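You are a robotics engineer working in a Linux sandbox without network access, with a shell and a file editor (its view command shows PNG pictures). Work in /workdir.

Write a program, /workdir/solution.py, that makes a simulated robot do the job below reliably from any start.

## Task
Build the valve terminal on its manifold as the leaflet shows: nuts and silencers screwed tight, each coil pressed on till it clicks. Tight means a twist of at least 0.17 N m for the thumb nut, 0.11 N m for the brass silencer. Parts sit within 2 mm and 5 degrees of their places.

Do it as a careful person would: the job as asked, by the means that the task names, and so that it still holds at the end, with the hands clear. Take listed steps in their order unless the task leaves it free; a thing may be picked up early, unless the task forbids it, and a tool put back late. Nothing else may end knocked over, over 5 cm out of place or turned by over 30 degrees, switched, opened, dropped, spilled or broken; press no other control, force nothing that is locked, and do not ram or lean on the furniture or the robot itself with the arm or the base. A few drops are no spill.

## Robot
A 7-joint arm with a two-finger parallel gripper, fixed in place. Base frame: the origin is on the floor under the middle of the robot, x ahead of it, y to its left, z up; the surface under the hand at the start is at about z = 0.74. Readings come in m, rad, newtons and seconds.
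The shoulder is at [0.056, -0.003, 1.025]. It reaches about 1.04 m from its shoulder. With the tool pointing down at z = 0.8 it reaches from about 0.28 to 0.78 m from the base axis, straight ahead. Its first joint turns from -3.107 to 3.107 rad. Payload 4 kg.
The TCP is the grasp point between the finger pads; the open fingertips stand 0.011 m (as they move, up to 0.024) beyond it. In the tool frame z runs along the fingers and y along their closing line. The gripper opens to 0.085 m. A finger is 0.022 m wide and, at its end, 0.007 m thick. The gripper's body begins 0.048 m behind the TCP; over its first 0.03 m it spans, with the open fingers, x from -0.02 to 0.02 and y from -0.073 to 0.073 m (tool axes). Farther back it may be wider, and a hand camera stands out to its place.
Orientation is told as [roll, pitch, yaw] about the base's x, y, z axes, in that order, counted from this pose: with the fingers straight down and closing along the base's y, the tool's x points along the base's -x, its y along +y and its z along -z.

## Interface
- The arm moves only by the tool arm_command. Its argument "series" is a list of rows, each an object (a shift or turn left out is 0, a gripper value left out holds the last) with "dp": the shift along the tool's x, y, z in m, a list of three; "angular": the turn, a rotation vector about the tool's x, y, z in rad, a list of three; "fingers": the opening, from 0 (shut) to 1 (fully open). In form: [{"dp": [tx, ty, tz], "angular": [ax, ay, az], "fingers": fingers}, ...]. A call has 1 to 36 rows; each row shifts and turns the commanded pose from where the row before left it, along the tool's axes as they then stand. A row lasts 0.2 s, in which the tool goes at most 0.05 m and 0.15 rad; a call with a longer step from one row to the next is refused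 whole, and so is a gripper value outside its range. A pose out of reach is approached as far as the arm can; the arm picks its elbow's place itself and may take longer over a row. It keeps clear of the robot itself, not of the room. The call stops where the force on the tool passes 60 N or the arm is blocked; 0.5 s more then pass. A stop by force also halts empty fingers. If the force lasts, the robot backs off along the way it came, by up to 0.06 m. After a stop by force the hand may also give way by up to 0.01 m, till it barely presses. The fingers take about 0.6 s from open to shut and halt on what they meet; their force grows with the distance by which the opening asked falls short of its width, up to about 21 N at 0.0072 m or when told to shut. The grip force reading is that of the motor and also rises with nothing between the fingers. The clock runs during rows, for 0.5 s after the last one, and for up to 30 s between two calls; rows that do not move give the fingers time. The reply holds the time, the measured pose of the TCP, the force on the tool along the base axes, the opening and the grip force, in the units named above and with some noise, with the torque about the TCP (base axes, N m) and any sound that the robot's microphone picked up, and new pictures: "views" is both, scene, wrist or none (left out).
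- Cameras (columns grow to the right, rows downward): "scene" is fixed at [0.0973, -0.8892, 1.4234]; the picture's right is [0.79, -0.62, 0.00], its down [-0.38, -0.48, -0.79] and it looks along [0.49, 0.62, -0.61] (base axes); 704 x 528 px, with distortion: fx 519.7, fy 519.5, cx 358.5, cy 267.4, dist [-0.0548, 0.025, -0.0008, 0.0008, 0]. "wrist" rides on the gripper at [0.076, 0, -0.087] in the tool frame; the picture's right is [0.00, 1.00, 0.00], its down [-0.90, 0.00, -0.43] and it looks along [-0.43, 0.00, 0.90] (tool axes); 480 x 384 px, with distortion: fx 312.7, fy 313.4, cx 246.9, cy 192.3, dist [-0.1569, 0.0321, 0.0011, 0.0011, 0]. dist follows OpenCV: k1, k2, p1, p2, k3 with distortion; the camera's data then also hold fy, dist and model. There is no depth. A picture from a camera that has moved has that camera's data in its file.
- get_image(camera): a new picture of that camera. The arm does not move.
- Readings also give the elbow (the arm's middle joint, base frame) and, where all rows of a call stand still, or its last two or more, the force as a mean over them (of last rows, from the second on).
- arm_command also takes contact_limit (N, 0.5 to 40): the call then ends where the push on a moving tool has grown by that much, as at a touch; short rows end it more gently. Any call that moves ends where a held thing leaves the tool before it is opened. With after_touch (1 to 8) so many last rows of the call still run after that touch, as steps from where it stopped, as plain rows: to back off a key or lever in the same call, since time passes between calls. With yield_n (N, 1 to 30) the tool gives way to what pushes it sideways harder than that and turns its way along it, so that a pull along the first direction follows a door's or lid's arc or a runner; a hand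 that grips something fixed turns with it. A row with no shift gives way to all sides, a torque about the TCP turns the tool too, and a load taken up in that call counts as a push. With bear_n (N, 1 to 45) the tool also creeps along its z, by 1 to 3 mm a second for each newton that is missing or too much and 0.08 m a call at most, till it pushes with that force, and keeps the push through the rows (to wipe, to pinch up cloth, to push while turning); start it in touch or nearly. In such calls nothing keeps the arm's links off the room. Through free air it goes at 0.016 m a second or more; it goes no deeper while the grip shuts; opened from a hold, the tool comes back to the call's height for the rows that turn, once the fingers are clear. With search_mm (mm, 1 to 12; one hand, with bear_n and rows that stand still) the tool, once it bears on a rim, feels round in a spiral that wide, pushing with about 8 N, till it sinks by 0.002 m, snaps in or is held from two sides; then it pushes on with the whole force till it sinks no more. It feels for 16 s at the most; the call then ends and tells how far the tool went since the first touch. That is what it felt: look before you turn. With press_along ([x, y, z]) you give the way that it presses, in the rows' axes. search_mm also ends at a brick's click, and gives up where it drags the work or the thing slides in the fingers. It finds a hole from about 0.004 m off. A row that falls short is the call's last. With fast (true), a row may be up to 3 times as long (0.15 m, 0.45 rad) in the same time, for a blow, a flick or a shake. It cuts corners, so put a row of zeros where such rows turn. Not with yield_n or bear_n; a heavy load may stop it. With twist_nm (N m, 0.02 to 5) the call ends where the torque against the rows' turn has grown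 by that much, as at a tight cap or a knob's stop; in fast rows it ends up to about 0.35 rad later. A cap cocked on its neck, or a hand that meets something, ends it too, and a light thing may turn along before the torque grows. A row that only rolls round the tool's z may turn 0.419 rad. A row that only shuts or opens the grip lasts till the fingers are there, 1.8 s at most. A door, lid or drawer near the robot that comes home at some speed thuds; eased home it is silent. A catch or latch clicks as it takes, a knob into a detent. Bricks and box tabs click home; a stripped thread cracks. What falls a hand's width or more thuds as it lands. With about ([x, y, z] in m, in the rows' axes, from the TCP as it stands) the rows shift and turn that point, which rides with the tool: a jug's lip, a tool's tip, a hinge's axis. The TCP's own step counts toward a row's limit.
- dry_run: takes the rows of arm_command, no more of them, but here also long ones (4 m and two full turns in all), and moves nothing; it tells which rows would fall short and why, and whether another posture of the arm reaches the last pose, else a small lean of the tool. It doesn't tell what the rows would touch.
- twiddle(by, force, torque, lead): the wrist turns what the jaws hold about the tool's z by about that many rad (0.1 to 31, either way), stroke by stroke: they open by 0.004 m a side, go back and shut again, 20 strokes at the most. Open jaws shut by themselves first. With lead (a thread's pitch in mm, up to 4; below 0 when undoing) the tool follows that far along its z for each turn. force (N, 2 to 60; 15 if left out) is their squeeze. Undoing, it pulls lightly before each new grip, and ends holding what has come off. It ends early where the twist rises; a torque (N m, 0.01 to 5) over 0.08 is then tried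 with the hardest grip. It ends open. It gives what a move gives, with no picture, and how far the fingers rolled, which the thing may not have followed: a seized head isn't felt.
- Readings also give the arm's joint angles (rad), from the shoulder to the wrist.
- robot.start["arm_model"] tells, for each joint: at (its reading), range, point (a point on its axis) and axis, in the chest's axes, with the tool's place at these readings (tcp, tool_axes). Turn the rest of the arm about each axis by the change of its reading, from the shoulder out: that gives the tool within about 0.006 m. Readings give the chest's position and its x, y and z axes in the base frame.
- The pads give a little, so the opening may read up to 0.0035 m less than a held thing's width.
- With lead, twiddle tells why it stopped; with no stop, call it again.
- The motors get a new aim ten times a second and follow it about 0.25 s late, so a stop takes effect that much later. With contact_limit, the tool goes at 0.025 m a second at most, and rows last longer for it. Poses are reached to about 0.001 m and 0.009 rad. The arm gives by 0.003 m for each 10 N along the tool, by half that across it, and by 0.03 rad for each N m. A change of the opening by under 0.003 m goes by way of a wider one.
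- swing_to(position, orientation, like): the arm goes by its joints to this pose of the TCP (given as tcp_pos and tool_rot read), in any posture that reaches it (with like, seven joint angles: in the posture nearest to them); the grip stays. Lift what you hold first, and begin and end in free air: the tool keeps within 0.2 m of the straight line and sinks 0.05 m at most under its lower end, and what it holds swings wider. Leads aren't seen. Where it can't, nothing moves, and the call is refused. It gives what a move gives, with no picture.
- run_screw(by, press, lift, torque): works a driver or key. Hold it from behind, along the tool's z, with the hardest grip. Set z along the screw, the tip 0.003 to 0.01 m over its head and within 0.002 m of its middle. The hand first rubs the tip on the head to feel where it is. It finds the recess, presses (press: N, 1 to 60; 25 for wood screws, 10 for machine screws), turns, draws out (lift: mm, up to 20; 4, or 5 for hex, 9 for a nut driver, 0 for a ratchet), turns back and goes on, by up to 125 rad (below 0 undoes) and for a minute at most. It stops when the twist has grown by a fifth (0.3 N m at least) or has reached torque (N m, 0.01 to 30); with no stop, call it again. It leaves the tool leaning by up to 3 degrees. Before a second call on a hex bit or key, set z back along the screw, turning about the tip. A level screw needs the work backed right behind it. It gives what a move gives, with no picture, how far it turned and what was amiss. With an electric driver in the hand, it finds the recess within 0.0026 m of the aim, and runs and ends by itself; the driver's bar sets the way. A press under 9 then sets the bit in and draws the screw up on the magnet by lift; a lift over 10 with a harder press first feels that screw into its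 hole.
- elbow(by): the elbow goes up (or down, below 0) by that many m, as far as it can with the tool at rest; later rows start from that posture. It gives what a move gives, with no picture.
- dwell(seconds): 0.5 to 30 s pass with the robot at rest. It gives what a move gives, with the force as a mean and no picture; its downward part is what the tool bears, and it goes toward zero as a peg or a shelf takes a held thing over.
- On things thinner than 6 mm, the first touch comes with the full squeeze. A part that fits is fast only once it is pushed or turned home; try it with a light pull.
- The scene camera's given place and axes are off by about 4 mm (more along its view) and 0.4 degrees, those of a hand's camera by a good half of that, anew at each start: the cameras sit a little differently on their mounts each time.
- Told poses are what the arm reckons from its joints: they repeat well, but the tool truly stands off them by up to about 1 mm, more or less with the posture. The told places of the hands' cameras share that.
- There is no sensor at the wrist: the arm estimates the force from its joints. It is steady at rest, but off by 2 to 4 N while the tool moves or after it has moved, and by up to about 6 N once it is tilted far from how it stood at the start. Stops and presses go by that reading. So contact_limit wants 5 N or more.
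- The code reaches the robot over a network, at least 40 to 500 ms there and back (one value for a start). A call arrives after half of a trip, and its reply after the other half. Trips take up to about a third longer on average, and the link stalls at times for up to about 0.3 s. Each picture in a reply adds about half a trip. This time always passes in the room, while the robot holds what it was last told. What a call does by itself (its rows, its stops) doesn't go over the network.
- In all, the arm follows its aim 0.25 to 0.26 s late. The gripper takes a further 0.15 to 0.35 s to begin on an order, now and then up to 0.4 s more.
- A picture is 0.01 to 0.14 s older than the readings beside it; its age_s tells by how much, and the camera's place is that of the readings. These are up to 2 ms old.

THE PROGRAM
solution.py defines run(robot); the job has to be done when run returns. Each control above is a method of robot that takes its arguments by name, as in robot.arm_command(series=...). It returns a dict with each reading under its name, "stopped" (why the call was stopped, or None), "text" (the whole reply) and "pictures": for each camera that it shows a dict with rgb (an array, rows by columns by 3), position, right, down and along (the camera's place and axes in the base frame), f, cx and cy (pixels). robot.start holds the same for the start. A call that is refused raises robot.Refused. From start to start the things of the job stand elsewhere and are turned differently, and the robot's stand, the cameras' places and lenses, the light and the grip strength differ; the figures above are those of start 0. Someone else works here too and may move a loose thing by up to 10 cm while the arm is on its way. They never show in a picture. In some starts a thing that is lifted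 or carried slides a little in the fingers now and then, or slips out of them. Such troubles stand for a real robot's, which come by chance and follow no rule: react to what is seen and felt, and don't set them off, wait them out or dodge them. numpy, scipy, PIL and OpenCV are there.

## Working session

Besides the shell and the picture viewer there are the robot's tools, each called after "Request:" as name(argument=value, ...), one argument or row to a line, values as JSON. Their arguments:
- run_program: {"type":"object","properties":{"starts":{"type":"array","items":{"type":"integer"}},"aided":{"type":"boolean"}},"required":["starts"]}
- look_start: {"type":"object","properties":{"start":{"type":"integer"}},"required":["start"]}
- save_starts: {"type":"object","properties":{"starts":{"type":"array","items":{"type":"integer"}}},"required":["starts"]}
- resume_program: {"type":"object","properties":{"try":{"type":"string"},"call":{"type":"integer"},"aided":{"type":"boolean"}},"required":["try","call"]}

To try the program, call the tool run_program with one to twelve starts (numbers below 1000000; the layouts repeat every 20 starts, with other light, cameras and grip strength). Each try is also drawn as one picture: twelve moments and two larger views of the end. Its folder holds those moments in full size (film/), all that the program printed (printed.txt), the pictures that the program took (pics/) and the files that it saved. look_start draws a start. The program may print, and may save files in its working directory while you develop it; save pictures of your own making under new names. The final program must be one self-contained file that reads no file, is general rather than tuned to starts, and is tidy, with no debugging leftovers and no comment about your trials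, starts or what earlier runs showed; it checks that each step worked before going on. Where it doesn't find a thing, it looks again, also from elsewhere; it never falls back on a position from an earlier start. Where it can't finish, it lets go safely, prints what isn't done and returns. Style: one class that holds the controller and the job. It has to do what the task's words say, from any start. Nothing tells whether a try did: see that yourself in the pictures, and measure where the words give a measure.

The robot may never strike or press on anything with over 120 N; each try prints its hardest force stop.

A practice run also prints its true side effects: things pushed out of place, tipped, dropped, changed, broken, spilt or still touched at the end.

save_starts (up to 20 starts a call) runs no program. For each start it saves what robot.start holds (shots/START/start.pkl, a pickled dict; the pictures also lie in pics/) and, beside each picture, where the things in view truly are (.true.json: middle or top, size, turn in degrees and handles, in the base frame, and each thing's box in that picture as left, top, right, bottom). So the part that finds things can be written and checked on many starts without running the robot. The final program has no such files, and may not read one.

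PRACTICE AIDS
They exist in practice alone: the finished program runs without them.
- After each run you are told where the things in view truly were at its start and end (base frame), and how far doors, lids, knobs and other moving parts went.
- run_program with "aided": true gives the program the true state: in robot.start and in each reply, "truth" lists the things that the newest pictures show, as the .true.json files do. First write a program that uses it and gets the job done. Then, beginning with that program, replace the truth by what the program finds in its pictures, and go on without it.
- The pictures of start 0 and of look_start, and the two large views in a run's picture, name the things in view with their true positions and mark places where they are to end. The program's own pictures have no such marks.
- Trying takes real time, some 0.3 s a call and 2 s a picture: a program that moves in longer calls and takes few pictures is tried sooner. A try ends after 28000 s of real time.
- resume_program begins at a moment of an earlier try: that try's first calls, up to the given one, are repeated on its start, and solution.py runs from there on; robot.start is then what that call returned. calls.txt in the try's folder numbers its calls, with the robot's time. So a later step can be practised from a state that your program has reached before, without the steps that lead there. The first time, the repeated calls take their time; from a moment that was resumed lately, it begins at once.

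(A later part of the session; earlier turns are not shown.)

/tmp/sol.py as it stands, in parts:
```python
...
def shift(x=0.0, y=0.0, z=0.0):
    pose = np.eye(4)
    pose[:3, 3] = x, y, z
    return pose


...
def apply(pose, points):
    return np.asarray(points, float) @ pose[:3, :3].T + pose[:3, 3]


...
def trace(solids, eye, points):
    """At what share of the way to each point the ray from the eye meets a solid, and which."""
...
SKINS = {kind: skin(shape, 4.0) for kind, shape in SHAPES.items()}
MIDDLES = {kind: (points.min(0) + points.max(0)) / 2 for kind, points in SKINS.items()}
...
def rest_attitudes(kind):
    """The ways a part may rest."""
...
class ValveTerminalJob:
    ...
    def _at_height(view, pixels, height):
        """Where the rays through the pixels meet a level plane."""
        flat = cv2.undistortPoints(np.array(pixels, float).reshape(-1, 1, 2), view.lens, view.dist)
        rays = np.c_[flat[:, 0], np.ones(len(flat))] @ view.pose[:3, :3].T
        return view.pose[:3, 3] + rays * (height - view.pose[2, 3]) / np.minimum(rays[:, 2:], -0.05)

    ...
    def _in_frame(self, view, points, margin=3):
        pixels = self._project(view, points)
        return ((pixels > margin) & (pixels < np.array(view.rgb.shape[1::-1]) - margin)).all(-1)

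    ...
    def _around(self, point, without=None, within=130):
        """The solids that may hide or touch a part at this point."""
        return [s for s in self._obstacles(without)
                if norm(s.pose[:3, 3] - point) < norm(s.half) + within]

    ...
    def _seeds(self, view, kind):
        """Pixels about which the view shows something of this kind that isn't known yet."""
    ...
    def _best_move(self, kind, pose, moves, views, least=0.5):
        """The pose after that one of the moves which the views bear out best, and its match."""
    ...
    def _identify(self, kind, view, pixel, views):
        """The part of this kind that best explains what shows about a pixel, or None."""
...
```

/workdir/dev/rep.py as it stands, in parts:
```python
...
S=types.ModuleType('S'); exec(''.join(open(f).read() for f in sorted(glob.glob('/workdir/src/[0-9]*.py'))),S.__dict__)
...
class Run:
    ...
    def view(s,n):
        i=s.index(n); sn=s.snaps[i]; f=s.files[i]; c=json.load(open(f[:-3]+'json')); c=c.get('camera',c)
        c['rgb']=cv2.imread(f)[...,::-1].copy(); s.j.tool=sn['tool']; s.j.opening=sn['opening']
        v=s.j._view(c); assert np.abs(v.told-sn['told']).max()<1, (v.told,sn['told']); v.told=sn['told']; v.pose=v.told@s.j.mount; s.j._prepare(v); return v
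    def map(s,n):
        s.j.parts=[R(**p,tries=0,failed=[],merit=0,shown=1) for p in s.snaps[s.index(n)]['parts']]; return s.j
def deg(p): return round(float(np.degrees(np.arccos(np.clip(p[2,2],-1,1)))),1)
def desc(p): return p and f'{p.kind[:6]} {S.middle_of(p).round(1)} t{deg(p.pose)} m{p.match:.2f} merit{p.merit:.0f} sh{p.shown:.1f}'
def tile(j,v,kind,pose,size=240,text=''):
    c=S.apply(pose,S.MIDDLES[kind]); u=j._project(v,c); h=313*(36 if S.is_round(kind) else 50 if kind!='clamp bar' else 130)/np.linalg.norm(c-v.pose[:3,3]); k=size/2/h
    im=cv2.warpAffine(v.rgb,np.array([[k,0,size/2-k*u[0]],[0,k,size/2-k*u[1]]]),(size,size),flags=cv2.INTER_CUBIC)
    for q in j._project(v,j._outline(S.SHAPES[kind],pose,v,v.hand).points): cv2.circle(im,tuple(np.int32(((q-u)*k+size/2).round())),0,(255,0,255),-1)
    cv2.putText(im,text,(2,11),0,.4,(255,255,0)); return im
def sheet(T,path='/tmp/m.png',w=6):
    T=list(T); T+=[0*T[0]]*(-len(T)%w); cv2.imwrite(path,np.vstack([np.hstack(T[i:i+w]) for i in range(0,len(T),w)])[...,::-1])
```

```bash
cd /workdir && cat src/5_job.py; cat dev/harness.py; cat dev/rep.py; cat /tmp/t.py
```

```text
    # ------------------------------------------------------------------------ fitting parts

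    def _feed(self, seat, fasten):
        """Feeds the held part onto its pins, stud or port; False if it doesn't go on."""
        meets, rests = LEAD_IN[self.held.kind]
        for _ in range(3):
            if not self._carry(shift(z=meets + 14) @ seat):
                return False
            self.clicked = False
            height = self._lower(shift(z=rests) @ seat, meets - rests + 3)
            if height > 2.2 and self._still_held():
                self._note(self.robot.arm_command(series=[{}] * 3, bear_n=9, search_mm=3,
                                                  press_along=(-self.tool[2, :3]).tolist()))
                self.aim = self.tool.copy()
                height = self._height_over(seat) - rests
            if not self._still_held():
                return False
            if height < 2.2 and (not fasten or fasten()):
                return True
            self._slide(shift(z=meets + 14 - rests - height) @ self.aim, 6.0)
            if not self._still_held():
                return False
        return False

    def _is_seated(self, part):
        """Whether pictures show a part where it was set."""
        middle, views = middle_of(part), [self._snap()]
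        others = self._around(middle, part)
        for attempt in range(2):
            pose = self._fit(part.kind, part.pose, views, others, (2, 2, 0.3, 0.005, 0.005, 0.05),
                             (2.5, 1.5, 1))
            found = self._judge(part.kind, pose, views, others)
            if found.match > 0.45 and norm(middle_of(found) - middle) < 2.5:
                return True
            if attempt == 0:
                view = self._look(middle, 205, unlike=views)
                views += [view] if view else []
        return False

    def _place(self, kind, seat, fasten=None):
        """Brings a part of this kind onto a seat, made fast by `fasten`; it is still held."""
        for _ in range(6):
            goal = self._fetch(kind, seat)
            if self._feed(goal, fasten):
                return goal
            if self.held:
                self._set_aside()
                self._search_near(kind, seat[:3, 3])
        raise Unfinished(f"no {kind} would go onto its seat")

    def _lay(self, kind, seat):
        """Lays a part that only rests on its pins or studs."""
        for _ in range(4):
            part = self._let_go(self._place(kind, seat))
            if self._is_seated(part):
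                part.built = True
                return
            self._lose(part)
        raise Unfinished(f"the {kind} doesn't stay on its seat")

    def _holds_fast(self):
        """Whether the held part resists a light pull."""
        rest = self.tool[:3, 3].copy()
        self._slide(moved_to(self.aim, rest + 2.5 * Z), 1.0)
        fast = self.tool[2, 3] - rest[2] < 0.8 and self.reply["contact_force"][2] < -2.5
        self._slide(moved_to(self.aim, rest), 1.0)
        return fast

    def _press_home(self):
        """Presses the held coil on till it clicks."""
        for limit in (8, 11, 14):
            if not self.clicked:
                self._slide(shift(z=-5) @ self.aim, 1.0, contact_limit=limit)
        return self.clicked or self._holds_fast()

    def _press_on(self, seat):
        coil = self._let_go(self._place("solenoid coil", seat, self._press_home))
        coil.built = True
        self._confirm(coil)

    def _start_thread(self):
        """Turns the held part till it has caught its thread, and notes how far it has to go."""
        part, start = self.held, self.tool[2, 3]
        for _ in range(2):
            self._roll(self._wrist(self.aim).roll + STROKE / 2, PITCH)
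            if self._holds_fast():
                part.to_go = LEAD_IN[part.kind][1] - (start - self.tool[2, 3])
                return True
            self._roll(-STROKE)
        return False

    def _turning_pose(self, part, yaw):
        thread = THREADS[part.kind]
        return moved_to(turn(yaw * Z) @ DOWN,
                        part.pose[:3, 3] + (thread.tips + fingertip(thread.width)) * Z)

    def _regrip(self, part, stroke):
        """Opens, winds the wrist back for a stroke and takes a threaded part again."""
        width = THREADS[part.kind].width
        self._grip(width + 6)
        self._roll(self._wrist(self.aim).roll - stroke / 2)
        self._slide(self._turning_pose(part, self._lean_and_yaw(self.aim)[1]))
        self._grip(0)
        if abs(self.opening - width) > 3:
            raise Unfinished(f"the {part.kind} isn't on its thread any more")

    def _screw_on(self, kind, seat):
        """Screws a part on till it is just clear of its seat."""
        goal = self._place(kind, seat, self._start_thread)
        part = self.held
        part.pose, part.built = goal, True
        angle = 2 * PI * (part.to_go - 0.5) / PITCH
        strokes = int(angle / STROKE) + 1
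        for _ in range(strokes):
            self._regrip(part, angle / strokes)
            self._roll(angle / strokes, PITCH)
        return self._let_go(goal)

    def _tighten(self, part, strokes=2):
        """Turns a part with the hardest grip till the fingers slip, and measures its twist."""
        thread = THREADS[part.kind]
        tool = self._turning_pose(part, np.arctan2(part.pose[1, 3], part.pose[0, 3]) + PI)
        if not self._travel(tool @ shift(z=-HOVER), thread.width + 8):
            raise Unfinished(f"the arm doesn't get to the {part.kind}")
        self._settle(tool @ shift(z=-HOVER + 10))
        self._slide(tool, 4.0, contact_limit=8)
        for _ in range(4):
            for _ in range(strokes):
                self._regrip(part, STROKE)
                self._roll(STROKE, PITCH / 2, 0.2)
            self._regrip(part, 2.0)
            reply = self.robot.twiddle(by=1.0, force=60, torque=1.1 * thread.twist, lead=PITCH)
            self._note(reply)
            self.aim = self.tool.copy()
            if "rose to the torque" in reply["text"]:
                break
            strokes = 1
        else:
            self.doubts.append(f"a {part.kind} slips in the fingers before it bears its twist")
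        self._grip(thread.width + RELEASE)
        self._slide(self.aim @ shift(z=-HOVER), 12.0)
        self._confirm(part)

    def _confirm(self, part):
        if not self._is_seated(part):
            self.doubts.append(f"a {part.kind} is fast, but doesn't show squarely on its seat")

    # ------------------------------------------------------------------------ the job

    def _seat(self, x, y, z, yaw=0.0):
        return self.station @ shift(x, y, z) @ turn(yaw * Z)

    def _find_things(self):
        self._take_stock(self._find_station() + self._survey())

    def _lay_seals(self):
        for y in PLACES:
            self._lay("seal plate", self._seat(0, y, 0))

    def _lay_valves(self):
        for y, kind in zip(PLACES, VALVE_ORDER):
            self._lay(kind, self._seat(0, y, 4))

    def _lay_bar(self):
        self._lay("clamp bar", self._seat(-10, 0, 30, PI / 2))

    def _screw_nuts(self):
        """Both nuts are run down before either is tightened, as one alone would tip the bar."""
        first, second = (self._screw_on("thumb nut", self._seat(x, y, 38)) for x, y in STUDS)
        self._tighten(second)
        self._tighten(first)
        self._tighten(second, strokes=1)

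    def _press_coils(self):
        for y, kind in zip(PLACES, VALVE_ORDER):
            if "valve" in kind:
                self._press_on(self._seat(19, y, 30))

    def _screw_silencers(self):
        for x, y in PORTS:
            self._tighten(self._screw_on("brass silencer", self._seat(x, y, -7)))

    def _withdraw(self):
        """Sets down what the hand holds, and takes the hand up and away from the work."""
        if self.held and not self.held.built:
            self._set_aside()
        if self.held:
            self._let_go()
        self._go_home()

    def work(self):
        steps = [("finding the manifold and the parts", self._find_things),
                 ("the seal plates", self._lay_seals),
                 ("the valves and the blanking block", self._lay_valves),
                 ("the clamp bar", self._lay_bar),
                 ("the thumb nuts", self._screw_nuts),
                 ("the solenoid coils", self._press_coils),
                 ("the brass silencers", self._screw_silencers)]
        try:
            while steps:
                steps[0][1]()
                del steps[0]
        except (Unfinished, self.robot.Refused) as trouble:
            print(f"Stopped: {trouble}. Not done: {', '.join(name for name, _ in steps)}.")
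        try:
            self._withdraw()
        except self.robot.Refused as trouble:
            print(f"The hand couldn't be taken clear: {trouble}")
        for doubt in self.doubts:
            print(f"Not confirmed: {doubt}.")
        if not steps and not self.doubts:
            print("The valve terminal is built.")


def run(robot):
    ValveTerminalJob(robot).work()


import pickle, base64, zlib, traceback, time as _time
STATE = None
class Proxy:
    def __init__(s, r): s.r = r; s.n = 0; s.start = r.start; s.Refused = r.Refused; s.truth = []; s.trace = open('trace.txt', 'w')
    def __getattr__(s, k):
        f = getattr(s.r, k)
        def g(**a):
            s.n += 1; r = f(**a)
            if r.get('truth'): s.truth = r['truth']
            if k != 'get_image':
                opts = {q: v for q, v in a.items() if q != 'series'}
                print(s.n, k, len(a.get('series', [])), opts or '', f"t{r['time']:.1f}", (np.array(r['tcp_pos']) * 1000).round(1), 'r', np.round(r['tool_rot'], 2), 'F', r['contact_force'], f"w{r['width'] * 1000:.1f}", 'j', np.round(r['joint angles'], 2), 'STOP' if r['stopped'] else '', file=s.trace, flush=True)
            extra = [l[:90] for l in r['text'].split('\n') if l and not l.startswith(('time','tcp_pos','tool_rot','contact_force','width','grasp_force','joint','elbow','chest','torque','mean force','truth','picture','age'))]
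            if k != 'get_image' and extra and not (k == 'elbow' or 'changed by as much' in extra[0] and len(extra) == 1): print('     !', s.n, k, extra)
            return r
        return g
def deg(p): return round(float(np.degrees(np.arccos(np.clip(p[2, 2], -1, 1)))), 1)
class Dev(ValveTerminalJob):
    def __init__(s, robot):
        s.tiles = []; s.saved = []; s.events = []; s.quiet = 0; s.fits = []
        super().__init__(robot)
    def say(s, *a): print(f'[{s.robot.n} {s.reply["time"]:.0f}]', *a)
    def event(s, *a): s.say(*a); s.events.append(f'{s.robot.n} ' + ' '.join(map(str, a)))
    def true(s, kind, c):
        T = [t for t in s.robot.truth if t['name'] == kind]
        if not T: return ''
        t = min(T, key=lambda t: norm(np.array(t['centre']) * 1000 - c)); e = np.array(t['centre']) * 1000 - c
        return f'true{e.round(1)} t{t["tilt"]}' if norm(e) < 30 else ''
    def tile(s, v, kind, pose, text, size=200):
        c = apply(pose, MIDDLES[kind]); u = s._project(v, c); h = 313 * (26 if is_round(kind) else 45 if kind != 'clamp bar' else 110) / norm(c - v.pose[:3, 3]); k = size / 2 / h
        im = cv2.warpAffine(v.rgb, np.array([[k, 0, size / 2 - k * u[0]], [0, k, size / 2 - k * u[1]]]), (size, size), flags=cv2.INTER_CUBIC)
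        for q in s._project(v, s._outline(SHAPES[kind], pose, v, v.hand).points): cv2.circle(im, tuple(np.int32(((q - u) * k + size / 2).round())), 0, (255, 0, 255), -1)
        cv2.putText(im, f'{s.robot.n} {text}', (2, 11), 0, .4, (255, 255, 0)); s.tiles.append(im)
    def _snap(s):
        s.view = super()._snap(); v = s.view
        s.saved.append(dict(n=s.robot.n, tool=s.tool, told=v.told, opening=s.opening, k=len(s.saved) + 1, truth=s.robot.truth, held=s.held and (s.held.kind, s.held.grip, s.held.anchor),
                            parts=[dict(kind=p.kind, pose=p.pose, match=p.match, built=p.built) for p in s.parts]))
        return v
    def _take_stock(s, *a):
        super()._take_stock(*a); s.say('stock', [(p.kind[:5], round(float(p.match), 2), deg(p.pose)) for p in s.parts if p.match < .7 or deg(p.pose) > 0], len(s.parts)); s.check('stock')
        if len(s.parts) != 19: s.event('STOCK', len(s.parts))
    def _plan(s, part, goals, final=False):
        p = super()._plan(part, goals, final)
        s.say('plan', part.kind, middle_of(part).round(), 'tilt', deg(part.pose), f'm{part.match:.2f}', 'final' if final else 'stage', p and f'c{p.cost:.1f} w{p.grip.width}/{p.opening} a{p.grip.anchor.round()} p{180-deg(p.grip.pose):.0f}')
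        return p
    def _pick(s, part, plan, views):
        s.picking = part; ok = super()._pick(part, plan, views)
        s.say('pick', ok, f'w{s.opening:.1f}', ok and (part.grip @ plan.grip.pose)[:3, 3].round(1))
        if not ok: s.event('NOPICK', part.kind)
        return ok
    def _stays(s, part, views):
        ok = super()._stays(part, views)
        if getattr(s, 'picking', None) is part: s.tile(s.view, part.kind, part.pose, 'pick'); s.picking = None; s.say('  hover', ok, s.true(part.kind, middle_of(part)))
        return ok
    def _grip(s, w):
        z = s.reply['contact_force'][2], bool(s.reply['stopped']); super()._grip(w)
        if w == 0 and not s.held and not s.quiet: s.say('  shut', f'w{s.opening:.1f} g{s.reply["grasp_force"]} tip{s.tool[2, 3] - fingertip(s.opening):.1f}', z, s.reply['contact_force'])
    def _measure_in_hand(s):
        part = s.held; g = part.grip; r = super()._measure_in_hand()
        d = lambda pose: np.r_[apply(inv(s.tool) @ pose, part.anchor) - apply(g, part.anchor), np.degrees(rotation_of(inv(s.tool) @ pose @ inv(g)))].round(1)
        s.say('  hand', f'{s._judge(part.kind, s.tool @ part.grip, [s.view], [], .1).match:.2f}', d(s.tool @ part.grip)[[0, 2, 4]], s.true(part.kind, apply(s.tool @ part.grip, MIDDLES[part.kind])))
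        s.tile(s.view, part.kind, s.tool @ part.grip, 'hand')
    def _lower(s, goal, *a):
        h = super()._lower(goal, *a); s.say('  lower', round(h, 1), 'xy', (s.tool @ s.held.grip - goal)[:2, 3].round(1), s.reply['contact_force'], bool(s.reply['stopped']))
        if h > 2.2: s.event('HIGH', s.held.kind, round(h, 1))
        return h
    def _is_seated(s, part):
        ok = super()._is_seated(part); s.tile(s.view, part.kind, part.pose, 'seat'); m = middle_of(part); others = s._around(m, part)
        pose = s._fit(part.kind, part.pose, [s.view], others, (2, 2, 0.3, 0.005, 0.005, 0.05), (2.5, 1.5, 1)); f = s._judge(part.kind, pose, [s.view], others)
        s.say('seated', ok, round(float(f.match), 2), (middle_of(f) - m).round(1), s.true(part.kind, m))
        if not ok: s.event('UNSEATED', part.kind)
        return ok
    def _lose(s, part):
        s.event('LOST', part.kind, apply(inv(s.station), s.tool[:3, 3]).round()); super()._lose(part)
    def _search_near(s, kind, point):
        if not s._missing(kind): return
        known = list(s.parts); super()._search_near(kind, point)
        new = [p for p in s.parts if not any(p is q for q in known)]
        s.event('NEAR', kind, [(apply(inv(s.station), middle_of(p)).round().tolist(), deg(p.pose), round(float(p.match), 2), s.true(p.kind, middle_of(p))) for p in new])
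        for p in new: s.tile(s.view, p.kind, p.pose, 'found')
    def _go_home(s):
        s.event('HOME', np.round(s.reply['joint angles'], 1), s.reply['stopped'] or ''); return super()._go_home()
    def _set_aside(s):
        s.event('ASIDE', s.held.kind); return super()._set_aside()
    def _search_bench(s, kind):
        s.event('SEARCH', kind); return super()._search_bench(kind)
    def _make_room(s, part):
        s.event('ROOM', part.kind); return super()._make_room(part)
    def _holds_fast(s):
        ok = super()._holds_fast()
        if not ok: s.event('NOTFAST', s.held.kind)
        return ok
    def _start_thread(s):
        ok = super()._start_thread(); s.say('  thread', ok, ok and round(s.held.to_go, 2)); return ok
    def _press_home(s):
        if not s.clicked: s.event('NOCLICK')
        return super()._press_home()
    def _tighten(s, part, *a, **k):
        s.quiet = 1; n = s.robot.n; super()._tighten(part, *a, **k); s.quiet = 0; s.check('tight')
    def _confirm(s, part):
        super()._confirm(part)
        if part.kind == 'solenoid coil': s.check('coil')
    def _done(s, kind, seat):
        for p in s.parts:
            if p.built and p.kind == kind and norm(p.pose[:3, 3] - seat[:3, 3]) < 12: return p
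    def _lay(s, kind, seat):
        if not s._done(kind, seat): super()._lay(kind, seat); s.check(kind)
    def _press_on(s, seat):
        if not s._done('solenoid coil', seat): super()._press_on(seat)
    def _screw_on(s, kind, seat):
        p = s._done(kind, seat)
        if not p: p = super()._screw_on(kind, seat); s.check(kind)
        return p
    def _screw_nuts(s):
        if not any(p.built and p.kind == 'solenoid coil' for p in s.parts): super()._screw_nuts()
    def check(s, name):
        s.say('CHECK', name)
        keep = {k: getattr(s, k) for k in ('mount', 'white', 'station', 'fixtures', 'parts')}
        pickle.dump(keep, open(f'state{s.robot.n}.pkl', 'wb'))
    def _find_things(s):
        if STATE: vars(s).update(pickle.loads(zlib.decompress(base64.b64decode(STATE))))
        else: super()._find_things()
    def finish(s):
        for k in range(0, len(s.tiles), 40):
            T = s.tiles[k:k + 40]; T += [0 * T[0]] * (-len(T) % 8)
            cv2.imwrite(f'tiles{k // 40}.png', np.vstack([np.hstack(T[i:i + 8]) for i in range(0, len(T), 8)])[..., ::-1])
        pickle.dump(dict(snaps=s.saved, **{k: getattr(s, k) for k in ('mount', 'white', 'station', 'fixtures')}), open('snaps.pkl', 'wb'))
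def run(robot):
    np.set_printoptions(precision=2, suppress=True, linewidth=200)
    j = Dev(Proxy(robot))
    try: main(j)
    except BaseException: traceback.print_exc(file=__import__('sys').stdout); j.events.append('CRASH')
    j.finish(); j.say('END', f'cpu {_time.process_time():.0f}'); print(' ' * 2600); print('; '.join(j.events)[-700:], j.doubts, sum(p.built for p in j.parts))
def main(j):
    j.work()
"""Rebuild views and the map from a try's snaps.pkl."""
import pickle,sys,glob,json,cv2,time,numpy as np,types
sys.path.insert(0,'/workdir')
S=types.ModuleType('S'); exec(''.join(open(f).read() for f in sorted(glob.glob('/workdir/src/[0-9]*.py'))),S.__dict__)
from types import SimpleNamespace as R
np.set_printoptions(suppress=True,precision=2,linewidth=200)
class Run:
    def __init__(s,name):
        s.dir='/workdir/runs/'+name; s.d=d=pickle.load(open(s.dir+'/snaps.pkl','rb')); s.snaps=d['snaps']
        s.files=sorted(glob.glob(s.dir+'/pics/*wrist.png'),key=lambda f:int(f.split('/')[-1].split('_')[0]))[-len(s.snaps):]
        s.j=j=S.ValveTerminalJob.__new__(S.ValveTerminalJob); j.held=None; j.parts=[]
        for k in ('mount','white','station','fixtures'): setattr(j,k,d[k])
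    def index(s,n): return min(range(len(s.snaps)),key=lambda i:abs(s.snaps[i]['n']-n))
    def view(s,n):
        i=s.index(n); sn=s.snaps[i]; f=s.files[i]; c=json.load(open(f[:-3]+'json')); c=c.get('camera',c)
        c['rgb']=cv2.imread(f)[...,::-1].copy(); s.j.tool=sn['tool']; s.j.opening=sn['opening']
        v=s.j._view(c); assert np.abs(v.told-sn['told']).max()<1, (v.told,sn['told']); v.told=sn['told']; v.pose=v.told@s.j.mount; s.j._prepare(v); return v
    def map(s,n):
        s.j.parts=[R(**p,tries=0,failed=[],merit=0,shown=1) for p in s.snaps[s.index(n)]['parts']]; return s.j
def deg(p): return round(float(np.degrees(np.arccos(np.clip(p[2,2],-1,1)))),1)
def desc(p): return p and f'{p.kind[:6]} {S.middle_of(p).round(1)} t{deg(p.pose)} m{p.match:.2f} merit{p.merit:.0f} sh{p.shown:.1f}'
def tile(j,v,kind,pose,size=240,text=''):
    c=S.apply(pose,S.MIDDLES[kind]); u=j._project(v,c); h=313*(36 if S.is_round(kind) else 50 if kind!='clamp bar' else 130)/np.linalg.norm(c-v.pose[:3,3]); k=size/2/h
    im=cv2.warpAffine(v.rgb,np.array([[k,0,size/2-k*u[0]],[0,k,size/2-k*u[1]]]),(size,size),flags=cv2.INTER_CUBIC)
    for q in j._project(v,j._outline(S.SHAPES[kind],pose,v,v.hand).points): cv2.circle(im,tuple(np.int32(((q-u)*k+size/2).round())),0,(255,0,255),-1)
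    cv2.putText(im,text,(2,11),0,.4,(255,255,0)); return im
def sheet(T,path='/tmp/m.png',w=6):
    T=list(T); T+=[0*T[0]]*(-len(T)%w); cv2.imwrite(path,np.vstack([np.hstack(T[i:i+w]) for i in range(0,len(T),w)])[...,::-1])
from rep import *
r=Run('019_start5'); j=r.map(620); V=[r.view(n) for n in (614,617,620,623,626,629)]
k='brass silencer'
for i,v in enumerate(V):
    for heat,px in j._seeds(v,k):
        pt=j._at_height(v,px,754)[0]; print(i,round(heat,2),px,pt,j._on_bench(pt),np.linalg.norm(pt-v.pose[:3,3]).round())
        print('   ',desc(j._identify(k,v,px,V)))
p=[p for p in r.map(671).parts if p.kind==k and not p.built][0]
T=[tile(j,v,k,p.pose) for v in V]
for v in V: print(desc(j._judge(k,p.pose,[v],[])), v.maps['brown'].max())
T+=[cv2.resize(np.uint8(255*np.dstack([v.maps['brown'],v.maps['yellow'],v.maps['red']])),(240,240)) for v in V]
for sn in r.snaps:
    if 50<sn['n']<612:
        v=r.view(sn['n']); c=np.array([374,-70,761.])
        if j._in_frame(v,c,10) and (c-v.pose[:3,3])@v.pose[:3,2]>0: T.append(tile(j,v,k,S.shift(374,-70,740),text=str(sn['n'])))
sheet(T[:30])
```

```bash
cd /workdir/dev && export OMP_NUM_THREADS=1 OPENBLAS_NUM_THREADS=1 && cp /tmp/t.py ./t_sil.py && timeout 500 python t_sil.py
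```

```text
0 0.85 [420 157] [ 421.3  -188.32  754.  ] True 251.0
    None
2 0.96 [196   0] [ 417.99 -189.17  754.  ] True 272.0
    None
3 0.86 [383 155] [ 420.77 -188.86  754.  ] True 309.0
    brass  [ 421.8 -187.5  756.8] t142.8 m0.25 merit9 sh2.7
4 0.67 [308 214] [ 420.06 -189.68  754.  ] True 416.0
    None
5 0.51 [341 251] [ 417.34 -186.44  754.  ] True 284.0
    brass  [ 416.1 -179.8  750. ] t90.0 m0.80 merit270 sh2.8
brass  [ 416.2 -179.3  750. ] t90.0 m0.81 merit100 sh1.0 1.0
brass  [ 416.2 -179.3  750. ] t90.0 m0.00 merit0 sh0.0 1.0
brass  [ 416.2 -179.3  750. ] t90.0 m0.73 merit39 sh0.7 1.0
brass  [ 416.2 -179.3  750. ] t90.0 m0.76 merit91 sh1.0 1.0
brass  [ 416.2 -179.3  750. ] t90.0 m0.85 merit106 sh1.0 1.0
brass  [ 416.2 -179.3  750. ] t90.0 m0.82 merit73 sh0.8 1.0
```

View /tmp/m.png

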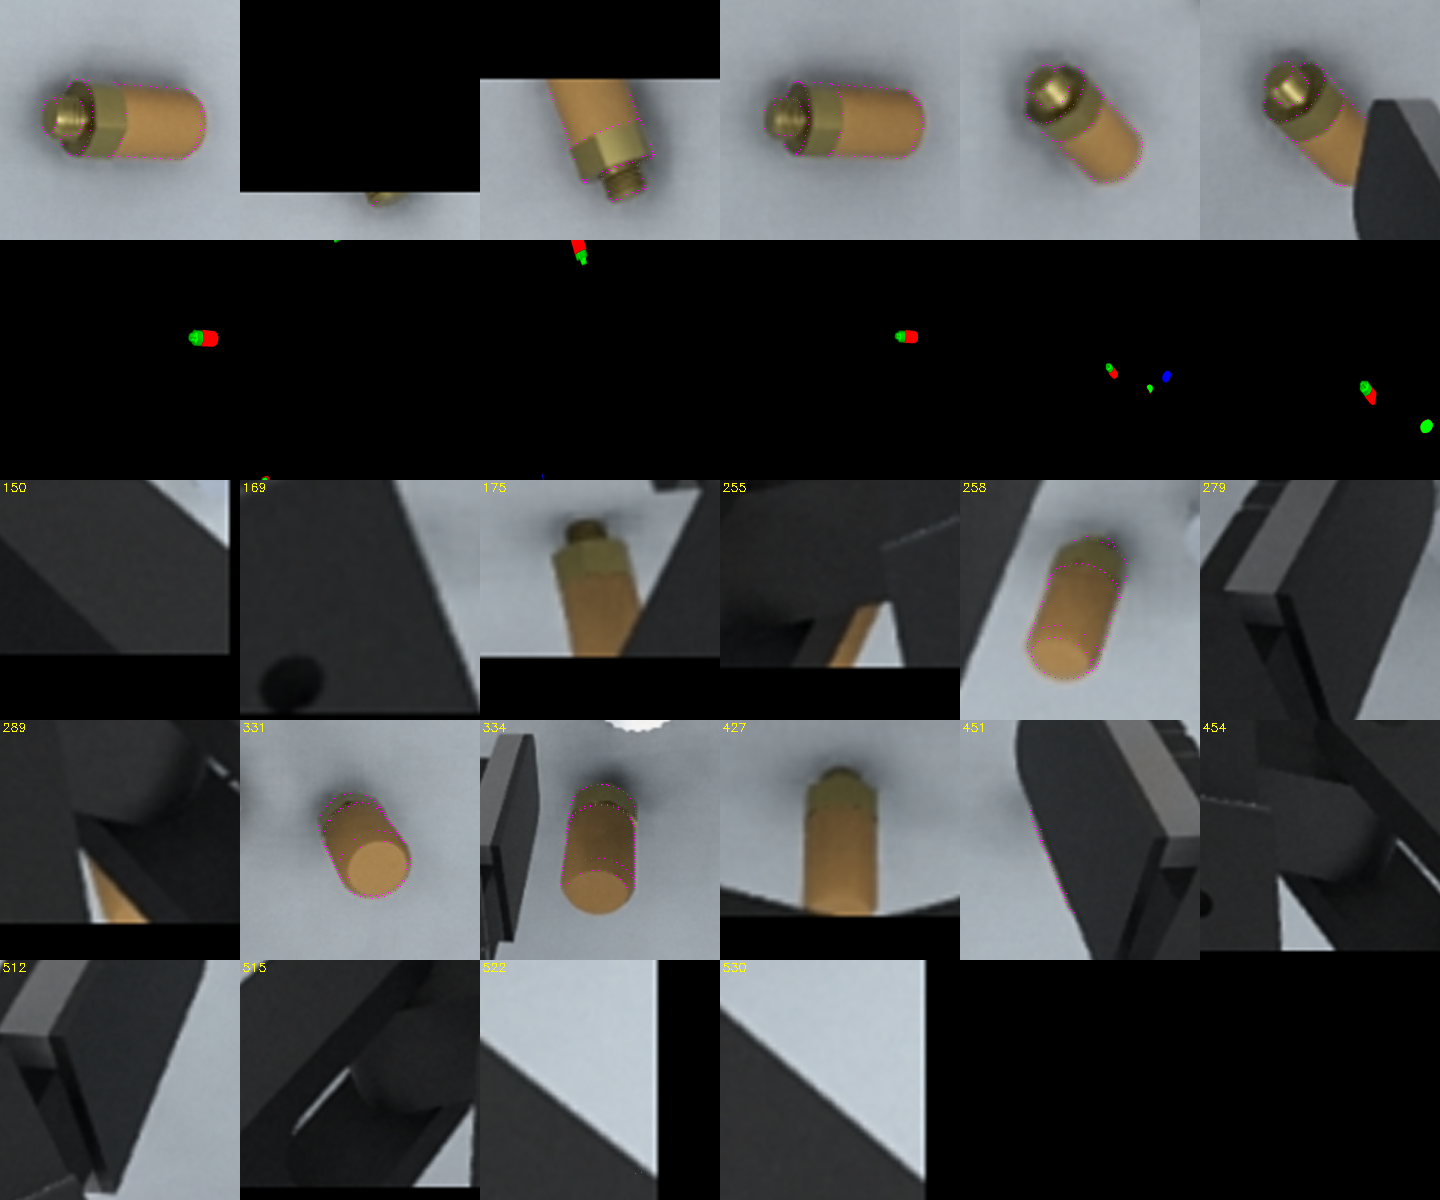

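```bash
cd /workdir/dev && export OMP_NUM_THREADS=1 OPENBLAS_NUM_THREADS=1 && cat > t_sil.py <<'E'
from rep import *
r=Run('019_start5'); j=r.map(620); V=[r.view(n) for n in (614,617,620,623,626,629)]
k='brass silencer'
om=j._measure
def m(*a):
    p=om(*a); print('     measure',S.apply(a[1],S.MIDDLES[k]).round(1),deg(a[1]),'->',desc(p)); return p
j._measure=m
for i in (0,3):
    v=V[i]
    for heat,px in j._seeds(v,k):
        pt=j._at_height(v,px,754)[0]; print(i,round(heat,2),px,pt)
        eye, ground = v.pose[:3, 3], j._at_height(v, px, 740)[0]
        others, rise = j._around(ground), S.MIDDLES[k][2]
        share = S.trace(others, eye - rise * S.Z, ground[None] - rise * S.Z)[0][0]
        middle = eye + min(share, 1.0) * (ground - eye); print('middle',middle,share)
        ticks = np.linspace(-1, 1, 13) * 8.5
        grid = np.stack(np.meshgrid(ticks, ticks, [0]), -1).reshape(-1, 3)
        T=[]
        for att in S.rest_attitudes(k):
            centred = att @ S.shift(*-S.MIDDLES[k])
            height = middle[2] - rise - S.apply(centred, S.SKINS[k])[:, 2].min()
            pose0 = S.shift(*j._at_height(v, px, height)[0]) @ centred
            pose, match = j._best_move(k, pose0, grid, [v])
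            T.append((round(match,2),deg(pose),pose[:2,2].round(2),(pose-pose0)[:3,3].round(1)))
        for t in sorted(T,key=lambda t:-t[0])[:6]: print(t)
        print('   ',desc(j._identify(k,v,px,V)))
E
timeout 500 python t_sil.py
```

```text
0 0.85 [420 157] [ 421.3  -188.32  754.  ]
middle [ 421.73 -183.61  760.71] 0.9054626651830118
(np.float64(0.55), 45.0, array([0.22, 0.67]), array([1.4, 0. , 0. ]))
(np.float64(0.51), 45.0, array([-0.22,  0.67]), array([0., 0., 0.]))
(np.float64(0.39), 90.0, array([-0.38,  0.92]), array([ 0. , -2.8,  0. ]))
(np.float64(0.39), 45.0, array([0.57, 0.42]), array([-8.5,  0. ,  0. ]))
(np.float64(0.37), 0.0, array([0., 0.]), array([0. , 8.5, 0. ]))
(np.float64(0.37), 90.0, array([-0.71, -0.71]), array([8.5, 8.5, 0. ]))
     measure [ 421.3 -193.1  750.1] 39.6 -> brass  [ 421.5 -192.5  750.7] t36.3 m0.70 merit273 sh2.7
     measure [ 421.2 -195.6  746.4] 39.3 -> brass  [ 421.4 -194.2  748.3] t36.2 m0.70 merit275 sh2.7
     measure [ 422.1 -178.2  753. ] 0.0 -> brass  [ 422.3 -181.   750.9] t0.0 m0.41 merit60 sh2.6
     measure [ 421.7 -189.5  754.8] 143.8 -> brass  [ 421.6 -189.3  754.2] t144.0 m0.29 merit20 sh2.7
    None
3 0.86 [383 155] [ 420.77 -188.86  754.  ]
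middle [ 421.56 -185.    760.71] 0.9262398190675283
(np.float64(0.54), 45.0, array([-0.22,  0.67]), array([1.4, 0. , 0. ]))
(np.float64(0.52), 45.0, array([0.22, 0.67]), array([ 1.4, -1.4,  0. ]))
(np.float64(0.46), 45.0, array([0.57, 0.42]), array([-7.1, -1.4,  0. ]))
(np.float64(0.44), 0.0, array([0., 0.]), array([1.4, 8.5, 0. ]))
(np.float64(0.44), 90.0, array([-0.38,  0.92]), array([ 1.4, -2.8,  0. ]))
(np.float64(0.4), 90.0, array([ 0.38, -0.92]), array([-4.2,  8.5,  0. ]))
     measure [ 423.  -181.7  751.7] 0.0 -> brass  [ 417.3 -183.8  748.6] t18.1 m0.59 merit216 sh2.5
     measure [ 421.5 -195.7  746.6] 39.3 -> brass  [ 421.4 -194.1  748.5] t36.2 m0.70 merit269 sh2.7
     measure [ 421.4 -192.6  750.9] 39.5 -> brass  [ 421.5 -192.3  751. ] t36.4 m0.70 merit277 sh2.7
     measure [ 413.5 -193.8  749. ] 45.0 -> brass  [ 414.5 -194.5  750. ] t48.4 m0.44 merit89 sh2.7
     measure [ 421.8 -187.6  757.4] 143.6 -> brass  [ 421.8 -187.5  756.8] t142.8 m0.25 merit9 sh2.7
    brass  [ 421.8 -187.5  756.8] t142.8 m0.25 merit9 sh2.7
```

```bash
cd /workdir && cat dev/seg.sh dev/tr.sh; dev/seg.sh 019_start5 420 535 | cut -c1-200
```

```text
#!/bin/bash
# seg.sh run from to : log lines with call numbers in range
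python - "$@" <<'PY'
import sys,re
r,a,b=sys.argv[1],int(sys.argv[2]),int(sys.argv[3])
n=0
for l in open(f'/workdir/runs/{r}/printed.txt'):
    m=re.match(r'\s*(?:\[|! )(\d+)',l)
    if m: n=int(m.group(1))
    if a<=n<=b and l.strip(): print(l.rstrip()[:230])
PY
#!/bin/bash
awk -v a=$2 -v b=$3 '$1>=a && $1<=b' /workdir/runs/$1/trace.txt | cut -c1-210 | sed 's/arm_command/ac/; s/ j \[.*\]//'
     ! 423 twiddle ['fingers rolled: 0.384', 'strokes: 2', 'stopped: the twist at the wrist rose to the torque asked for']
[427 901] seated True 0.86 [ 0.3  0.5 -0. ] true[ 0.5 -0.2  0.3] t0
[427 901] CHECK tight
     ! 443 twiddle ['fingers rolled: 0.035', 'strokes: 2', 'stopped: the twist at the wrist rose to the torque asked for']
[447 954] seated True 0.77 [ 0.   0.5 -0. ] true[ 0.3 -0.2 -0.7] t0
[447 954] CHECK tight
[451 961] plan solenoid coil [466.  71. 755.] tilt 0.0 m0.77 final c0.1 w22/40 a[-0.  0. 16.] p0
[454 965]   hover True
[457 972]   shut w21.6 g21.1 tip753.0 (0.4, False) [-0.1, -0.2, 0.4]
[458 974] pick True w21.6 [-0.2  0.   0.3]
[461 979]   hand 0.66 [ 0.1  0.2 -0.2]
     ! 463 arm_command ['heard: snap']
[463 984]   lower -1.7 xy [-0.3  0.1] [-0.8, 0.2, 4.2] False
[467 989] seated True 0.82 [-0.2  0.1  0. ]
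[467 989] CHECK coil
[470 995] plan solenoid coil [ 637. -190.  755.] tilt 0.0 m0.73 final c0.5 w22/40 a[-0.  0. 16.] p0
[474 1004]   hover True true[ 0.5  0.2 -2.2] t0
[477 1010]   shut w21.6 g20.4 tip753.6 (1.0, False) [1.2, 0.6, 0.8]
[478 1012] pick True w21.6 [0.1 0.  0.9]
[481 1018]   hand 0.58 [ 0.1  0.1 -0.1] true[ 0.5 -0.3 -1.9] t1
     ! 485 arm_command ['heard: snap']
[485 1026]   lower -1.8 xy [-0.3  0.2] [-0.3, -0.3, 3.1] False
[489 1031] seated True 0.7 [-0.3  0.6  0. ] true[ 0.4 -0.1 -2.2] t0
[489 1031] CHECK coil
[492 1036] plan solenoid coil [ 762. -209.  755.] tilt 0.0 m0.79 final None
[492 1036] plan solenoid coil [ 762. -209.  755.] tilt 0.0 m0.79 stage c0.7 w22/40 a[-1.  0. 16.] p15
[495 1042]   hover True true[-0.2 -0.7 -2.2] t0
[498 1049]   shut w21.6 g20.3 tip752.7 (-0.6, False) [0.0, -0.3, -0.5]
[499 1050] pick True w21.6 [0.6 0.  0.7]
[502 1059]   hand 0.73 [-0.2  0.3 -0.3] true[ 0.1  0.5 -1.5] t1
[506 1066]   lower -0.0 xy [0.1 0. ] [0.4, -1.0, 0.7] True
[512 1078] plan solenoid coil [ 420. -251.  755.] tilt 0.0 m0.80 final c0.1 w22/40 a[-0.  0. 16.] p0
[515 1083]   hover True true[ 0.2  0.  -2.2] t0
[518 1089]   shut w21.6 g21.1 tip752.8 (0.6, False) [1.0, -0.4, 0.6]
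[519 1091] pick True w21.6 [0.3 0.  0.1]
[522 1097]   hand 0.66 [-0.1  0.2  0. ] true[ 0.2 -0.3 -0.9] t0
     ! 526 arm_command ['heard: snap']
[526 1104]   lower -1.8 xy [0.5 0.4] [-1.3, -0.8, 2.0] False
[530 1109] seated True 0.78 [ 0.3 -0.   0. ] true[ 0.5 -0.1 -1.2] t0
[530 1109] CHECK coil
[533 1114] plan solenoid coil [330. 411. 755.] tilt 0.0 m0.82 final c0.2 w22/40 a[-0.  0. 16.] p0
```

```bash
cd /workdir && cat dev/per4.py; ls runs; ls runs/019_start5 | head -50; free -m; nproc
```

```text
from per1 import *
import sys
from multiprocessing import Pool
def one(s):
    ims=[]; out=[]
    j,V=setup(s); V=V[:15]; j._prepare(j.scene); j.fixtures['neighbours']=S.placed(j.station,S.NEIGHBOURS)
    N={}; log=[]; orig=j._identify
    def ident(k,v,px,vs):
        p=orig(k,v,px,vs); N[k]=N.get(k,0)+1

        if p and p.match<=S.FAIR_MATCH[k]: log.append(p)
        return p
    j._identify=ident
    t0=time.time(); j._take_stock(V); dt=time.time()-t0
    T=[t for t in truth(s) if t['name'] in MID]
    line=f'{s} {dt:.0f}s '
    for k,n in S.NEEDED.items():
        P=[p for p in j.parts if p.kind==k]; rej=[p.match for p in log if p.kind==k]
        line+=f'| {k[:5]} {len(P)}{"" if len(P)==n else "!!"} {min([p.match for p in P],default=0):.2f}/{max(rej,default=0):.2f} n{N.get(k)}'
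        for p in P:
            c=S.middle_of(p); ts=[t for t in T if t['name']==k]
            t=min(ts,key=lambda t:np.linalg.norm(np.array(t['centre'])*1000-c),default=None); e=np.linalg.norm(np.array(t['centre'])*1000-c) if t else 999
            tilt=np.degrees(np.arccos(np.clip(p.pose[2,2],-1,1)))
            bad=False
            if e<30:
                bad= e>3.5 or abs(tilt-t['tilt'])>5 or ('valve' in k and p.pose[:3,0]@tpose(t)[:3,0]<.9)
                if bad: out.append(f'   {k} {c.round()} err {e:.1f} tilt {tilt:.0f}/{t["tilt"]} m {p.match:.2f}')
            if bad or (e>=30 and (len(P)>n or tilt>5 or p.match<.6)):
                im=crop(j,j._views_of(c,V)[0],p,130,30 if S.is_round(k) else 45); cv2.putText(im,f'{s} {k[:6]} {p.match:.2f}',(2,10),0,.4,(255,0,0)); ims.append(im)
        for t in T:
            if t['name']==k and not any(np.linalg.norm(np.array(t['centre'])*1000-S.middle_of(p))<30 for p in P): out.append(f'   MISSED {k} {t["centre"]} {t["tilt"]}')
    pickle.dump((j.parts,j.fixtures),open(f'/tmp/map{s}.pkl','wb'))
    return '\n'.join([line]+out),ims
if __name__=='__main__':
    cv2.setNumThreads(1)
    ims=[]
    with Pool(2) as P:
        for o,i in P.imap(one,[int(a) for a in sys.argv[1:]] or sorted(RUNS)): print(o); ims+=i
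    if ims: save(ims,12)
002_start1
003_start0
004_start0
005_start11
005_start16
005_start2
006_start0
007_start0
008_start0
009_start1
010_start0
010_start10
010_start11
010_start13
010_start14
010_start16
010_start2
010_start3
010_start6
010_start9
011_start0
011_start14
012_start0
013_start0
014_start0
015_start0
016_start0
016_start16
016_start2
016_start3
016_start6
016_start9
017_start16
018_start16
019_start1
019_start10
019_start11
019_start12
019_start13
019_start14
019_start15
019_start16
019_start4
019_start5
019_start7
019_start8
calls.txt
film
film.png
pics
printed.txt
snaps.pkl
solution.py
state109.pkl
state130.pkl
state150.pkl
state169.pkl
state190.pkl
state214.pkl
state236.pkl
state255.pkl
state276.pkl
state327.pkl
state380.pkl
state402.pkl
state427.pkl
state447.pkl
state467.pkl
state47.pkl
state489.pkl
state530.pkl
state552.pkl
state587.pkl
state610.pkl
state67.pkl
state722.pkl
state744.pkl
state88.pkl
tiles0.png
tiles1.png
trace.txt
               total        used        free      shared  buff/cache   available
Mem:            3987         422        3464          13         359        3565
Swap:              0           0           0
2
```

```bash
cd /workdir/dev && export OMP_NUM_THREADS=1 OPENBLAS_NUM_THREADS=1 && cat > t_sil.py <<'E'
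from rep import *
r=Run('019_start5'); j=r.map(620)
k='brass silencer'
p=[p for p in r.map(671).parts if p.kind==k and not p.built][0]
T=[]
for sn in r.snaps:
    if 427<sn['n']<615:
        v=r.view(sn['n'])
        for name,pose in (('old',S.shift(374,-70,740)),('new',p.pose)):
            c=S.apply(pose,S.MIDDLES[k])
            if j._in_frame(v,c,0) and (c-v.pose[:3,3])@v.pose[:3,2]>0: T.append(tile(j,v,k,pose,160,text=name+str(sn['n'])))
sheet(T[:36],w=9)
E
timeout 500 python t_sil.py; cd ..; dev/seg.sh 019_start5 535 615 | cut -c1-150 | grep -v "shut\|hover\|lower\|twiddle"
```

```text
[540 1126] pick True w21.6 [-0.2  0.   0.6]
[543 1131]   hand 0.64 [-0.1  0.1 -0.3] true[-0.1  0.4 -1.5] t0
[547 1138] NOCLICK
     ! 548 arm_command ['heard: snap']
[552 1147] seated True 0.8 [ 0.9  0.7 -0.1] true[ 0.5 -0.1 -1.2] t0
[552 1147] CHECK coil
[555 1151] plan brass silencer [432. 320. 761.] tilt 0.0 m0.91 final c0.0 w20/38 a[-0.  0. 28.] p0
[562 1164] pick True w19.6 [ 0.1  0.  -0.6]
[565 1168]   hand 0.71 [-0.1 -0.1  0.4]
[570 1179]   thread True 2.5
[587 1223] CHECK brass silencer
[610 1290] seated True 0.83 [-0.   0.7  0.2]
[610 1290] CHECK tight
```

View /tmp/m.png

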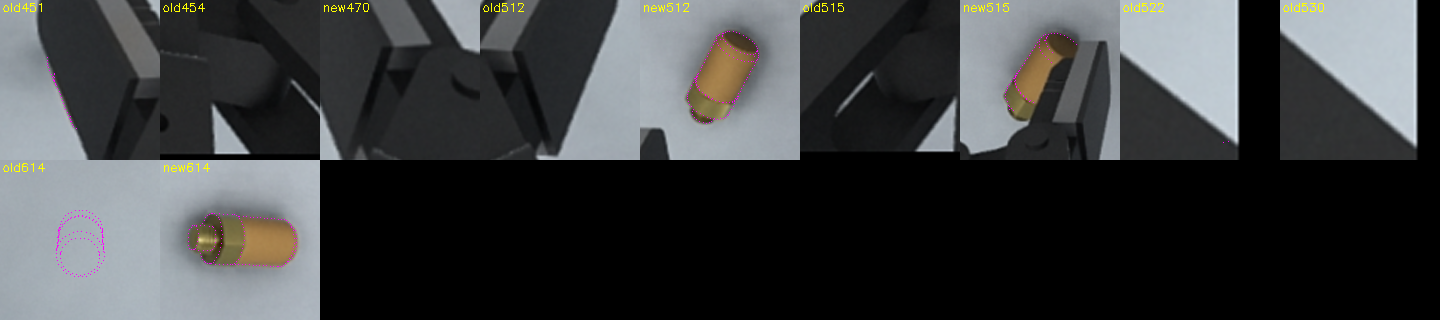

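```bash
cd /workdir && dev/tr.sh 019_start5 424 513 | awk '{print}' | cut -c1-140 | awk 'NR%1==0' | sed 's/F \[.*//' | column -t | cut -c1-130 | awk 'NR<=6 || NR>=20'
```

```text
bash: column: command not found
```

```bash
cd /workdir && dev/tr.sh 019_start5 424 513 | sed 's/ F \[.*//; s/  */ /g' | awk 'NR<=6 || NR>=20' | cut -c1-110
```

```text
424 ac 1 t897.6 [549.6 100.6 842.3] r [ 0. -0. -2.35]
425 ac 4 t899.4 [549. 101.1 887.4] r [ 0.01 -0. -2.35]
426 dwell 0 {'seconds': 0.5} t900.8 [549. 101.2 886.7] r [ 0. -0.01 -2.35]
428 ac 6 t903.6 [549.7 319.9 884.8] r [ 0. -0. -2.62]
429 elbow 0 {'by': 0.3} t906.8 [549.1 320.2 885.8] r [-0. 0. -2.61]
430 ac 2 t908.1 [548.9 319.9 876.8] r [-0. 0. -2.61]
444 ac 1 t950.6 [549.6 319.2 841.2] r [-0. 0. -1.65]
445 ac 4 t952.3 [549.9 318.7 885.8] r [-0. 0. -1.65]
446 dwell 0 {'seconds': 0.5} t953.7 [549.5 319. 886.4] r [-0. 0. -1.65]
448 ac 9 t957.2 [453.7 65.9 862.8] r [-0. 0. -2.82]
449 elbow 0 {'by': 0.3} t959.7 [453.8 66. 862.8] r [-0. 0. -2.82]
450 dwell 0 {'seconds': 0.5} t961.2 [453.8 65.9 862.7] r [-0. 0. -2.82]
452 ac 2 t964.0 [465.9 70.3 821.5] r [ 0. -0. -2.85]
453 dwell 0 {'seconds': 0.5} t965.4 [466. 70.2 821.6] r [ 0. -0. -2.85]
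455 ac 1 t967.3 [466.1 70.2 817.4] r [ 0. -0. -2.85]
456 ac 11 {'contact_limit': 8} t970.4 [466.3 70.3 777.2] r [ 0. -0. -2.86]
457 ac 1 t972.1 [466.4 70.2 777.5] r [ 0. -0. -2.86]
458 ac 4 t973.8 [466.9 70. 805.7] r [ 0. -0. -2.86]
459 ac 11 t977.2 [578.6 287. 875.9] r [-0. 0.01 -3.14]
460 dwell 0 {'seconds': 0.5} t979.1 [578.7 286.7 876.1] r [-0. 0.01 -3.14]
462 ac 3 t981.3 [579. 286. 864.8] r [-0. 0.01 -3.14]
463 ac 10 {'contact_limit': 8} t984.3 [578.7 286.3 841.5] r [ 0. -0. -3.14]
464 ac 1 t985.8 [579.6 285.9 840. ] r [ 0. -0. -3.14]
465 ac 4 t987.7 [578.2 286.1 885.2] r [ 0. -0. -3.14]
466 dwell 0 {'seconds': 0.5} t989.1 [578.3 285.9 884.9] r [ 0. -0. -3.14]
468 ac 12 t993.3 [ 627.3 -182.5 862.5] r [-0. -0.01 2.35]
469 dwell 0 {'seconds': 0.5} t994.7 [ 627.1 -182. 862.8] r [-0. -0. 2.36]
471 ac 19 t1000.6 [ 636.2 -190.9 822.1] r [ 0. -0. -1.44]
472 elbow 0 {'by': 0.3} t1002.6 [ 636.9 -189.9 822.5] r [ 0. -0. -1.44]
473 dwell 0 {'seconds': 0.5} t1004.0 [ 636.8 -189.9 822.4] r [ 0. -0. -1.44]
475 ac 1 t1005.9 [ 636.2 -189.7 817.5] r [ 0. -0. -1.44]
476 ac 11 {'contact_limit': 8} t1009.0 [ 636.5 -190.1 777.8] r [ 0. -0. -1.44]
477 ac 1 t1010.5 [ 636.7 -190. 778.1] r [-0. -0. -1.44]
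478 ac 4 t1012.2 [ 636.4 -188.9 806.2] r [-0. -0. -1.44]
479 ac 16 t1016.6 [578.3 248.3 876.8] r [ 0. 0. -2.09]
480 dwell 0 {'seconds': 0.5} t1018.0 [578.3 248.1 876.9] r [ 0. 0. -2.09]
482 ac 3 t1020.1 [577.6 247.6 865.3] r [ 0. 0. -2.09]
483 ac 1 t1021.4 [578. 247.6 865.8] r [ 0. -0. -2.1]
484 ac 1 t1022.5 [578.4 248.1 865.7] r [ 0. 0. -2.09]
485 ac 10 {'contact_limit': 8} t1025.5 [578.2 248.3 841.9] r [ 0. 0. -2.09]
486 ac 1 t1027.1 [578.2 248. 840. ] r [-0. 0. -2.09]
487 ac 4 t1028.9 [578.2 248. 885.1] r [-0. 0. -2.09]
488 dwell 0 {'seconds': 0.5} t1030.8 [578.2 248. 885.3] r [-0. 0. -2.09]
490 ac 12 t1035.0 [ 722.2 -208.3 855.3] r [ 0.24 0.18 -2.47]
491 dwell 0 {'seconds': 0.5} t1036.4 [ 721.9 -208.3 856.3] r [ 0.24 0.18 -2.47]
493 ac 10 t1040.8 [ 758.8 -191.7 820.6] r [ 0. -0.26 -1.39]
494 dwell 0 {'seconds': 0.5} t1042.2 [ 758.6 -191.9 820.7] r [ 0. -0.26 -1.39]
496 ac 1 t1044.1 [ 758.9 -193.3 814.9] r [ 0. -0.26 -1.4 ]
497 ac 10 {'contact_limit': 8} t1047.0 [ 761.6 -203.5 777.2] r [ 0. -0.26 -1.4 ]
498 ac 1 t1048.8 [ 761.7 -203.4 777.2] r [-0. -0.26 -1.39]
499 ac 4 t1050.5 [ 761.1 -203.1 805.2] r [-0. -0.26 -1.39]
500 ac 28 t1057.4 [331.5 413.2 801.3] r [ 0. -0.26 -2.24]
501 dwell 0 {'seconds': 0.5} t1058.8 [331.6 413.3 801.7] r [ 0. -0.26 -2.24]
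503 ac 3 t1061.1 [332.5 414. 787.4] r [ 0. -0.26 -2.25]
504 ac 1 t1062.2 [332.9 415. 787.2] r [ 0. -0.26 -2.25]
505 ac 1 t1063.3 [333.5 414.6 787.1] r [ 0. -0.26 -2.25]
506 ac 6 {'contact_limit': 6} t1065.7 [333.6 415.1 777.4] r [ 0. -0.26 -2.24]
507 dwell 0 {'seconds': 1.0} t1067.8 [333.6 415.1 777.4] r [ 0. -0.26 -2.24]
508 ac 1 t1069.6 [333.6 415.1 777.4] r [ 0. -0.26 -2.24]
509 ac 4 t1071.3 [340.1 423.6 821.2] r [ 0. -0.26 -2.24]
510 ac 17 t1076.4 [ 408.5 -242.6 862.8] r [ 0. -0. 2.47]
511 dwell 0 {'seconds': 0.5} t1077.8 [ 408.5 -242.5 862.8] r [ 0. -0. 2.47]
513 ac 2 t1081.3 [ 418.5 -252. 822.3] r [-0. -0. 2.57]
```

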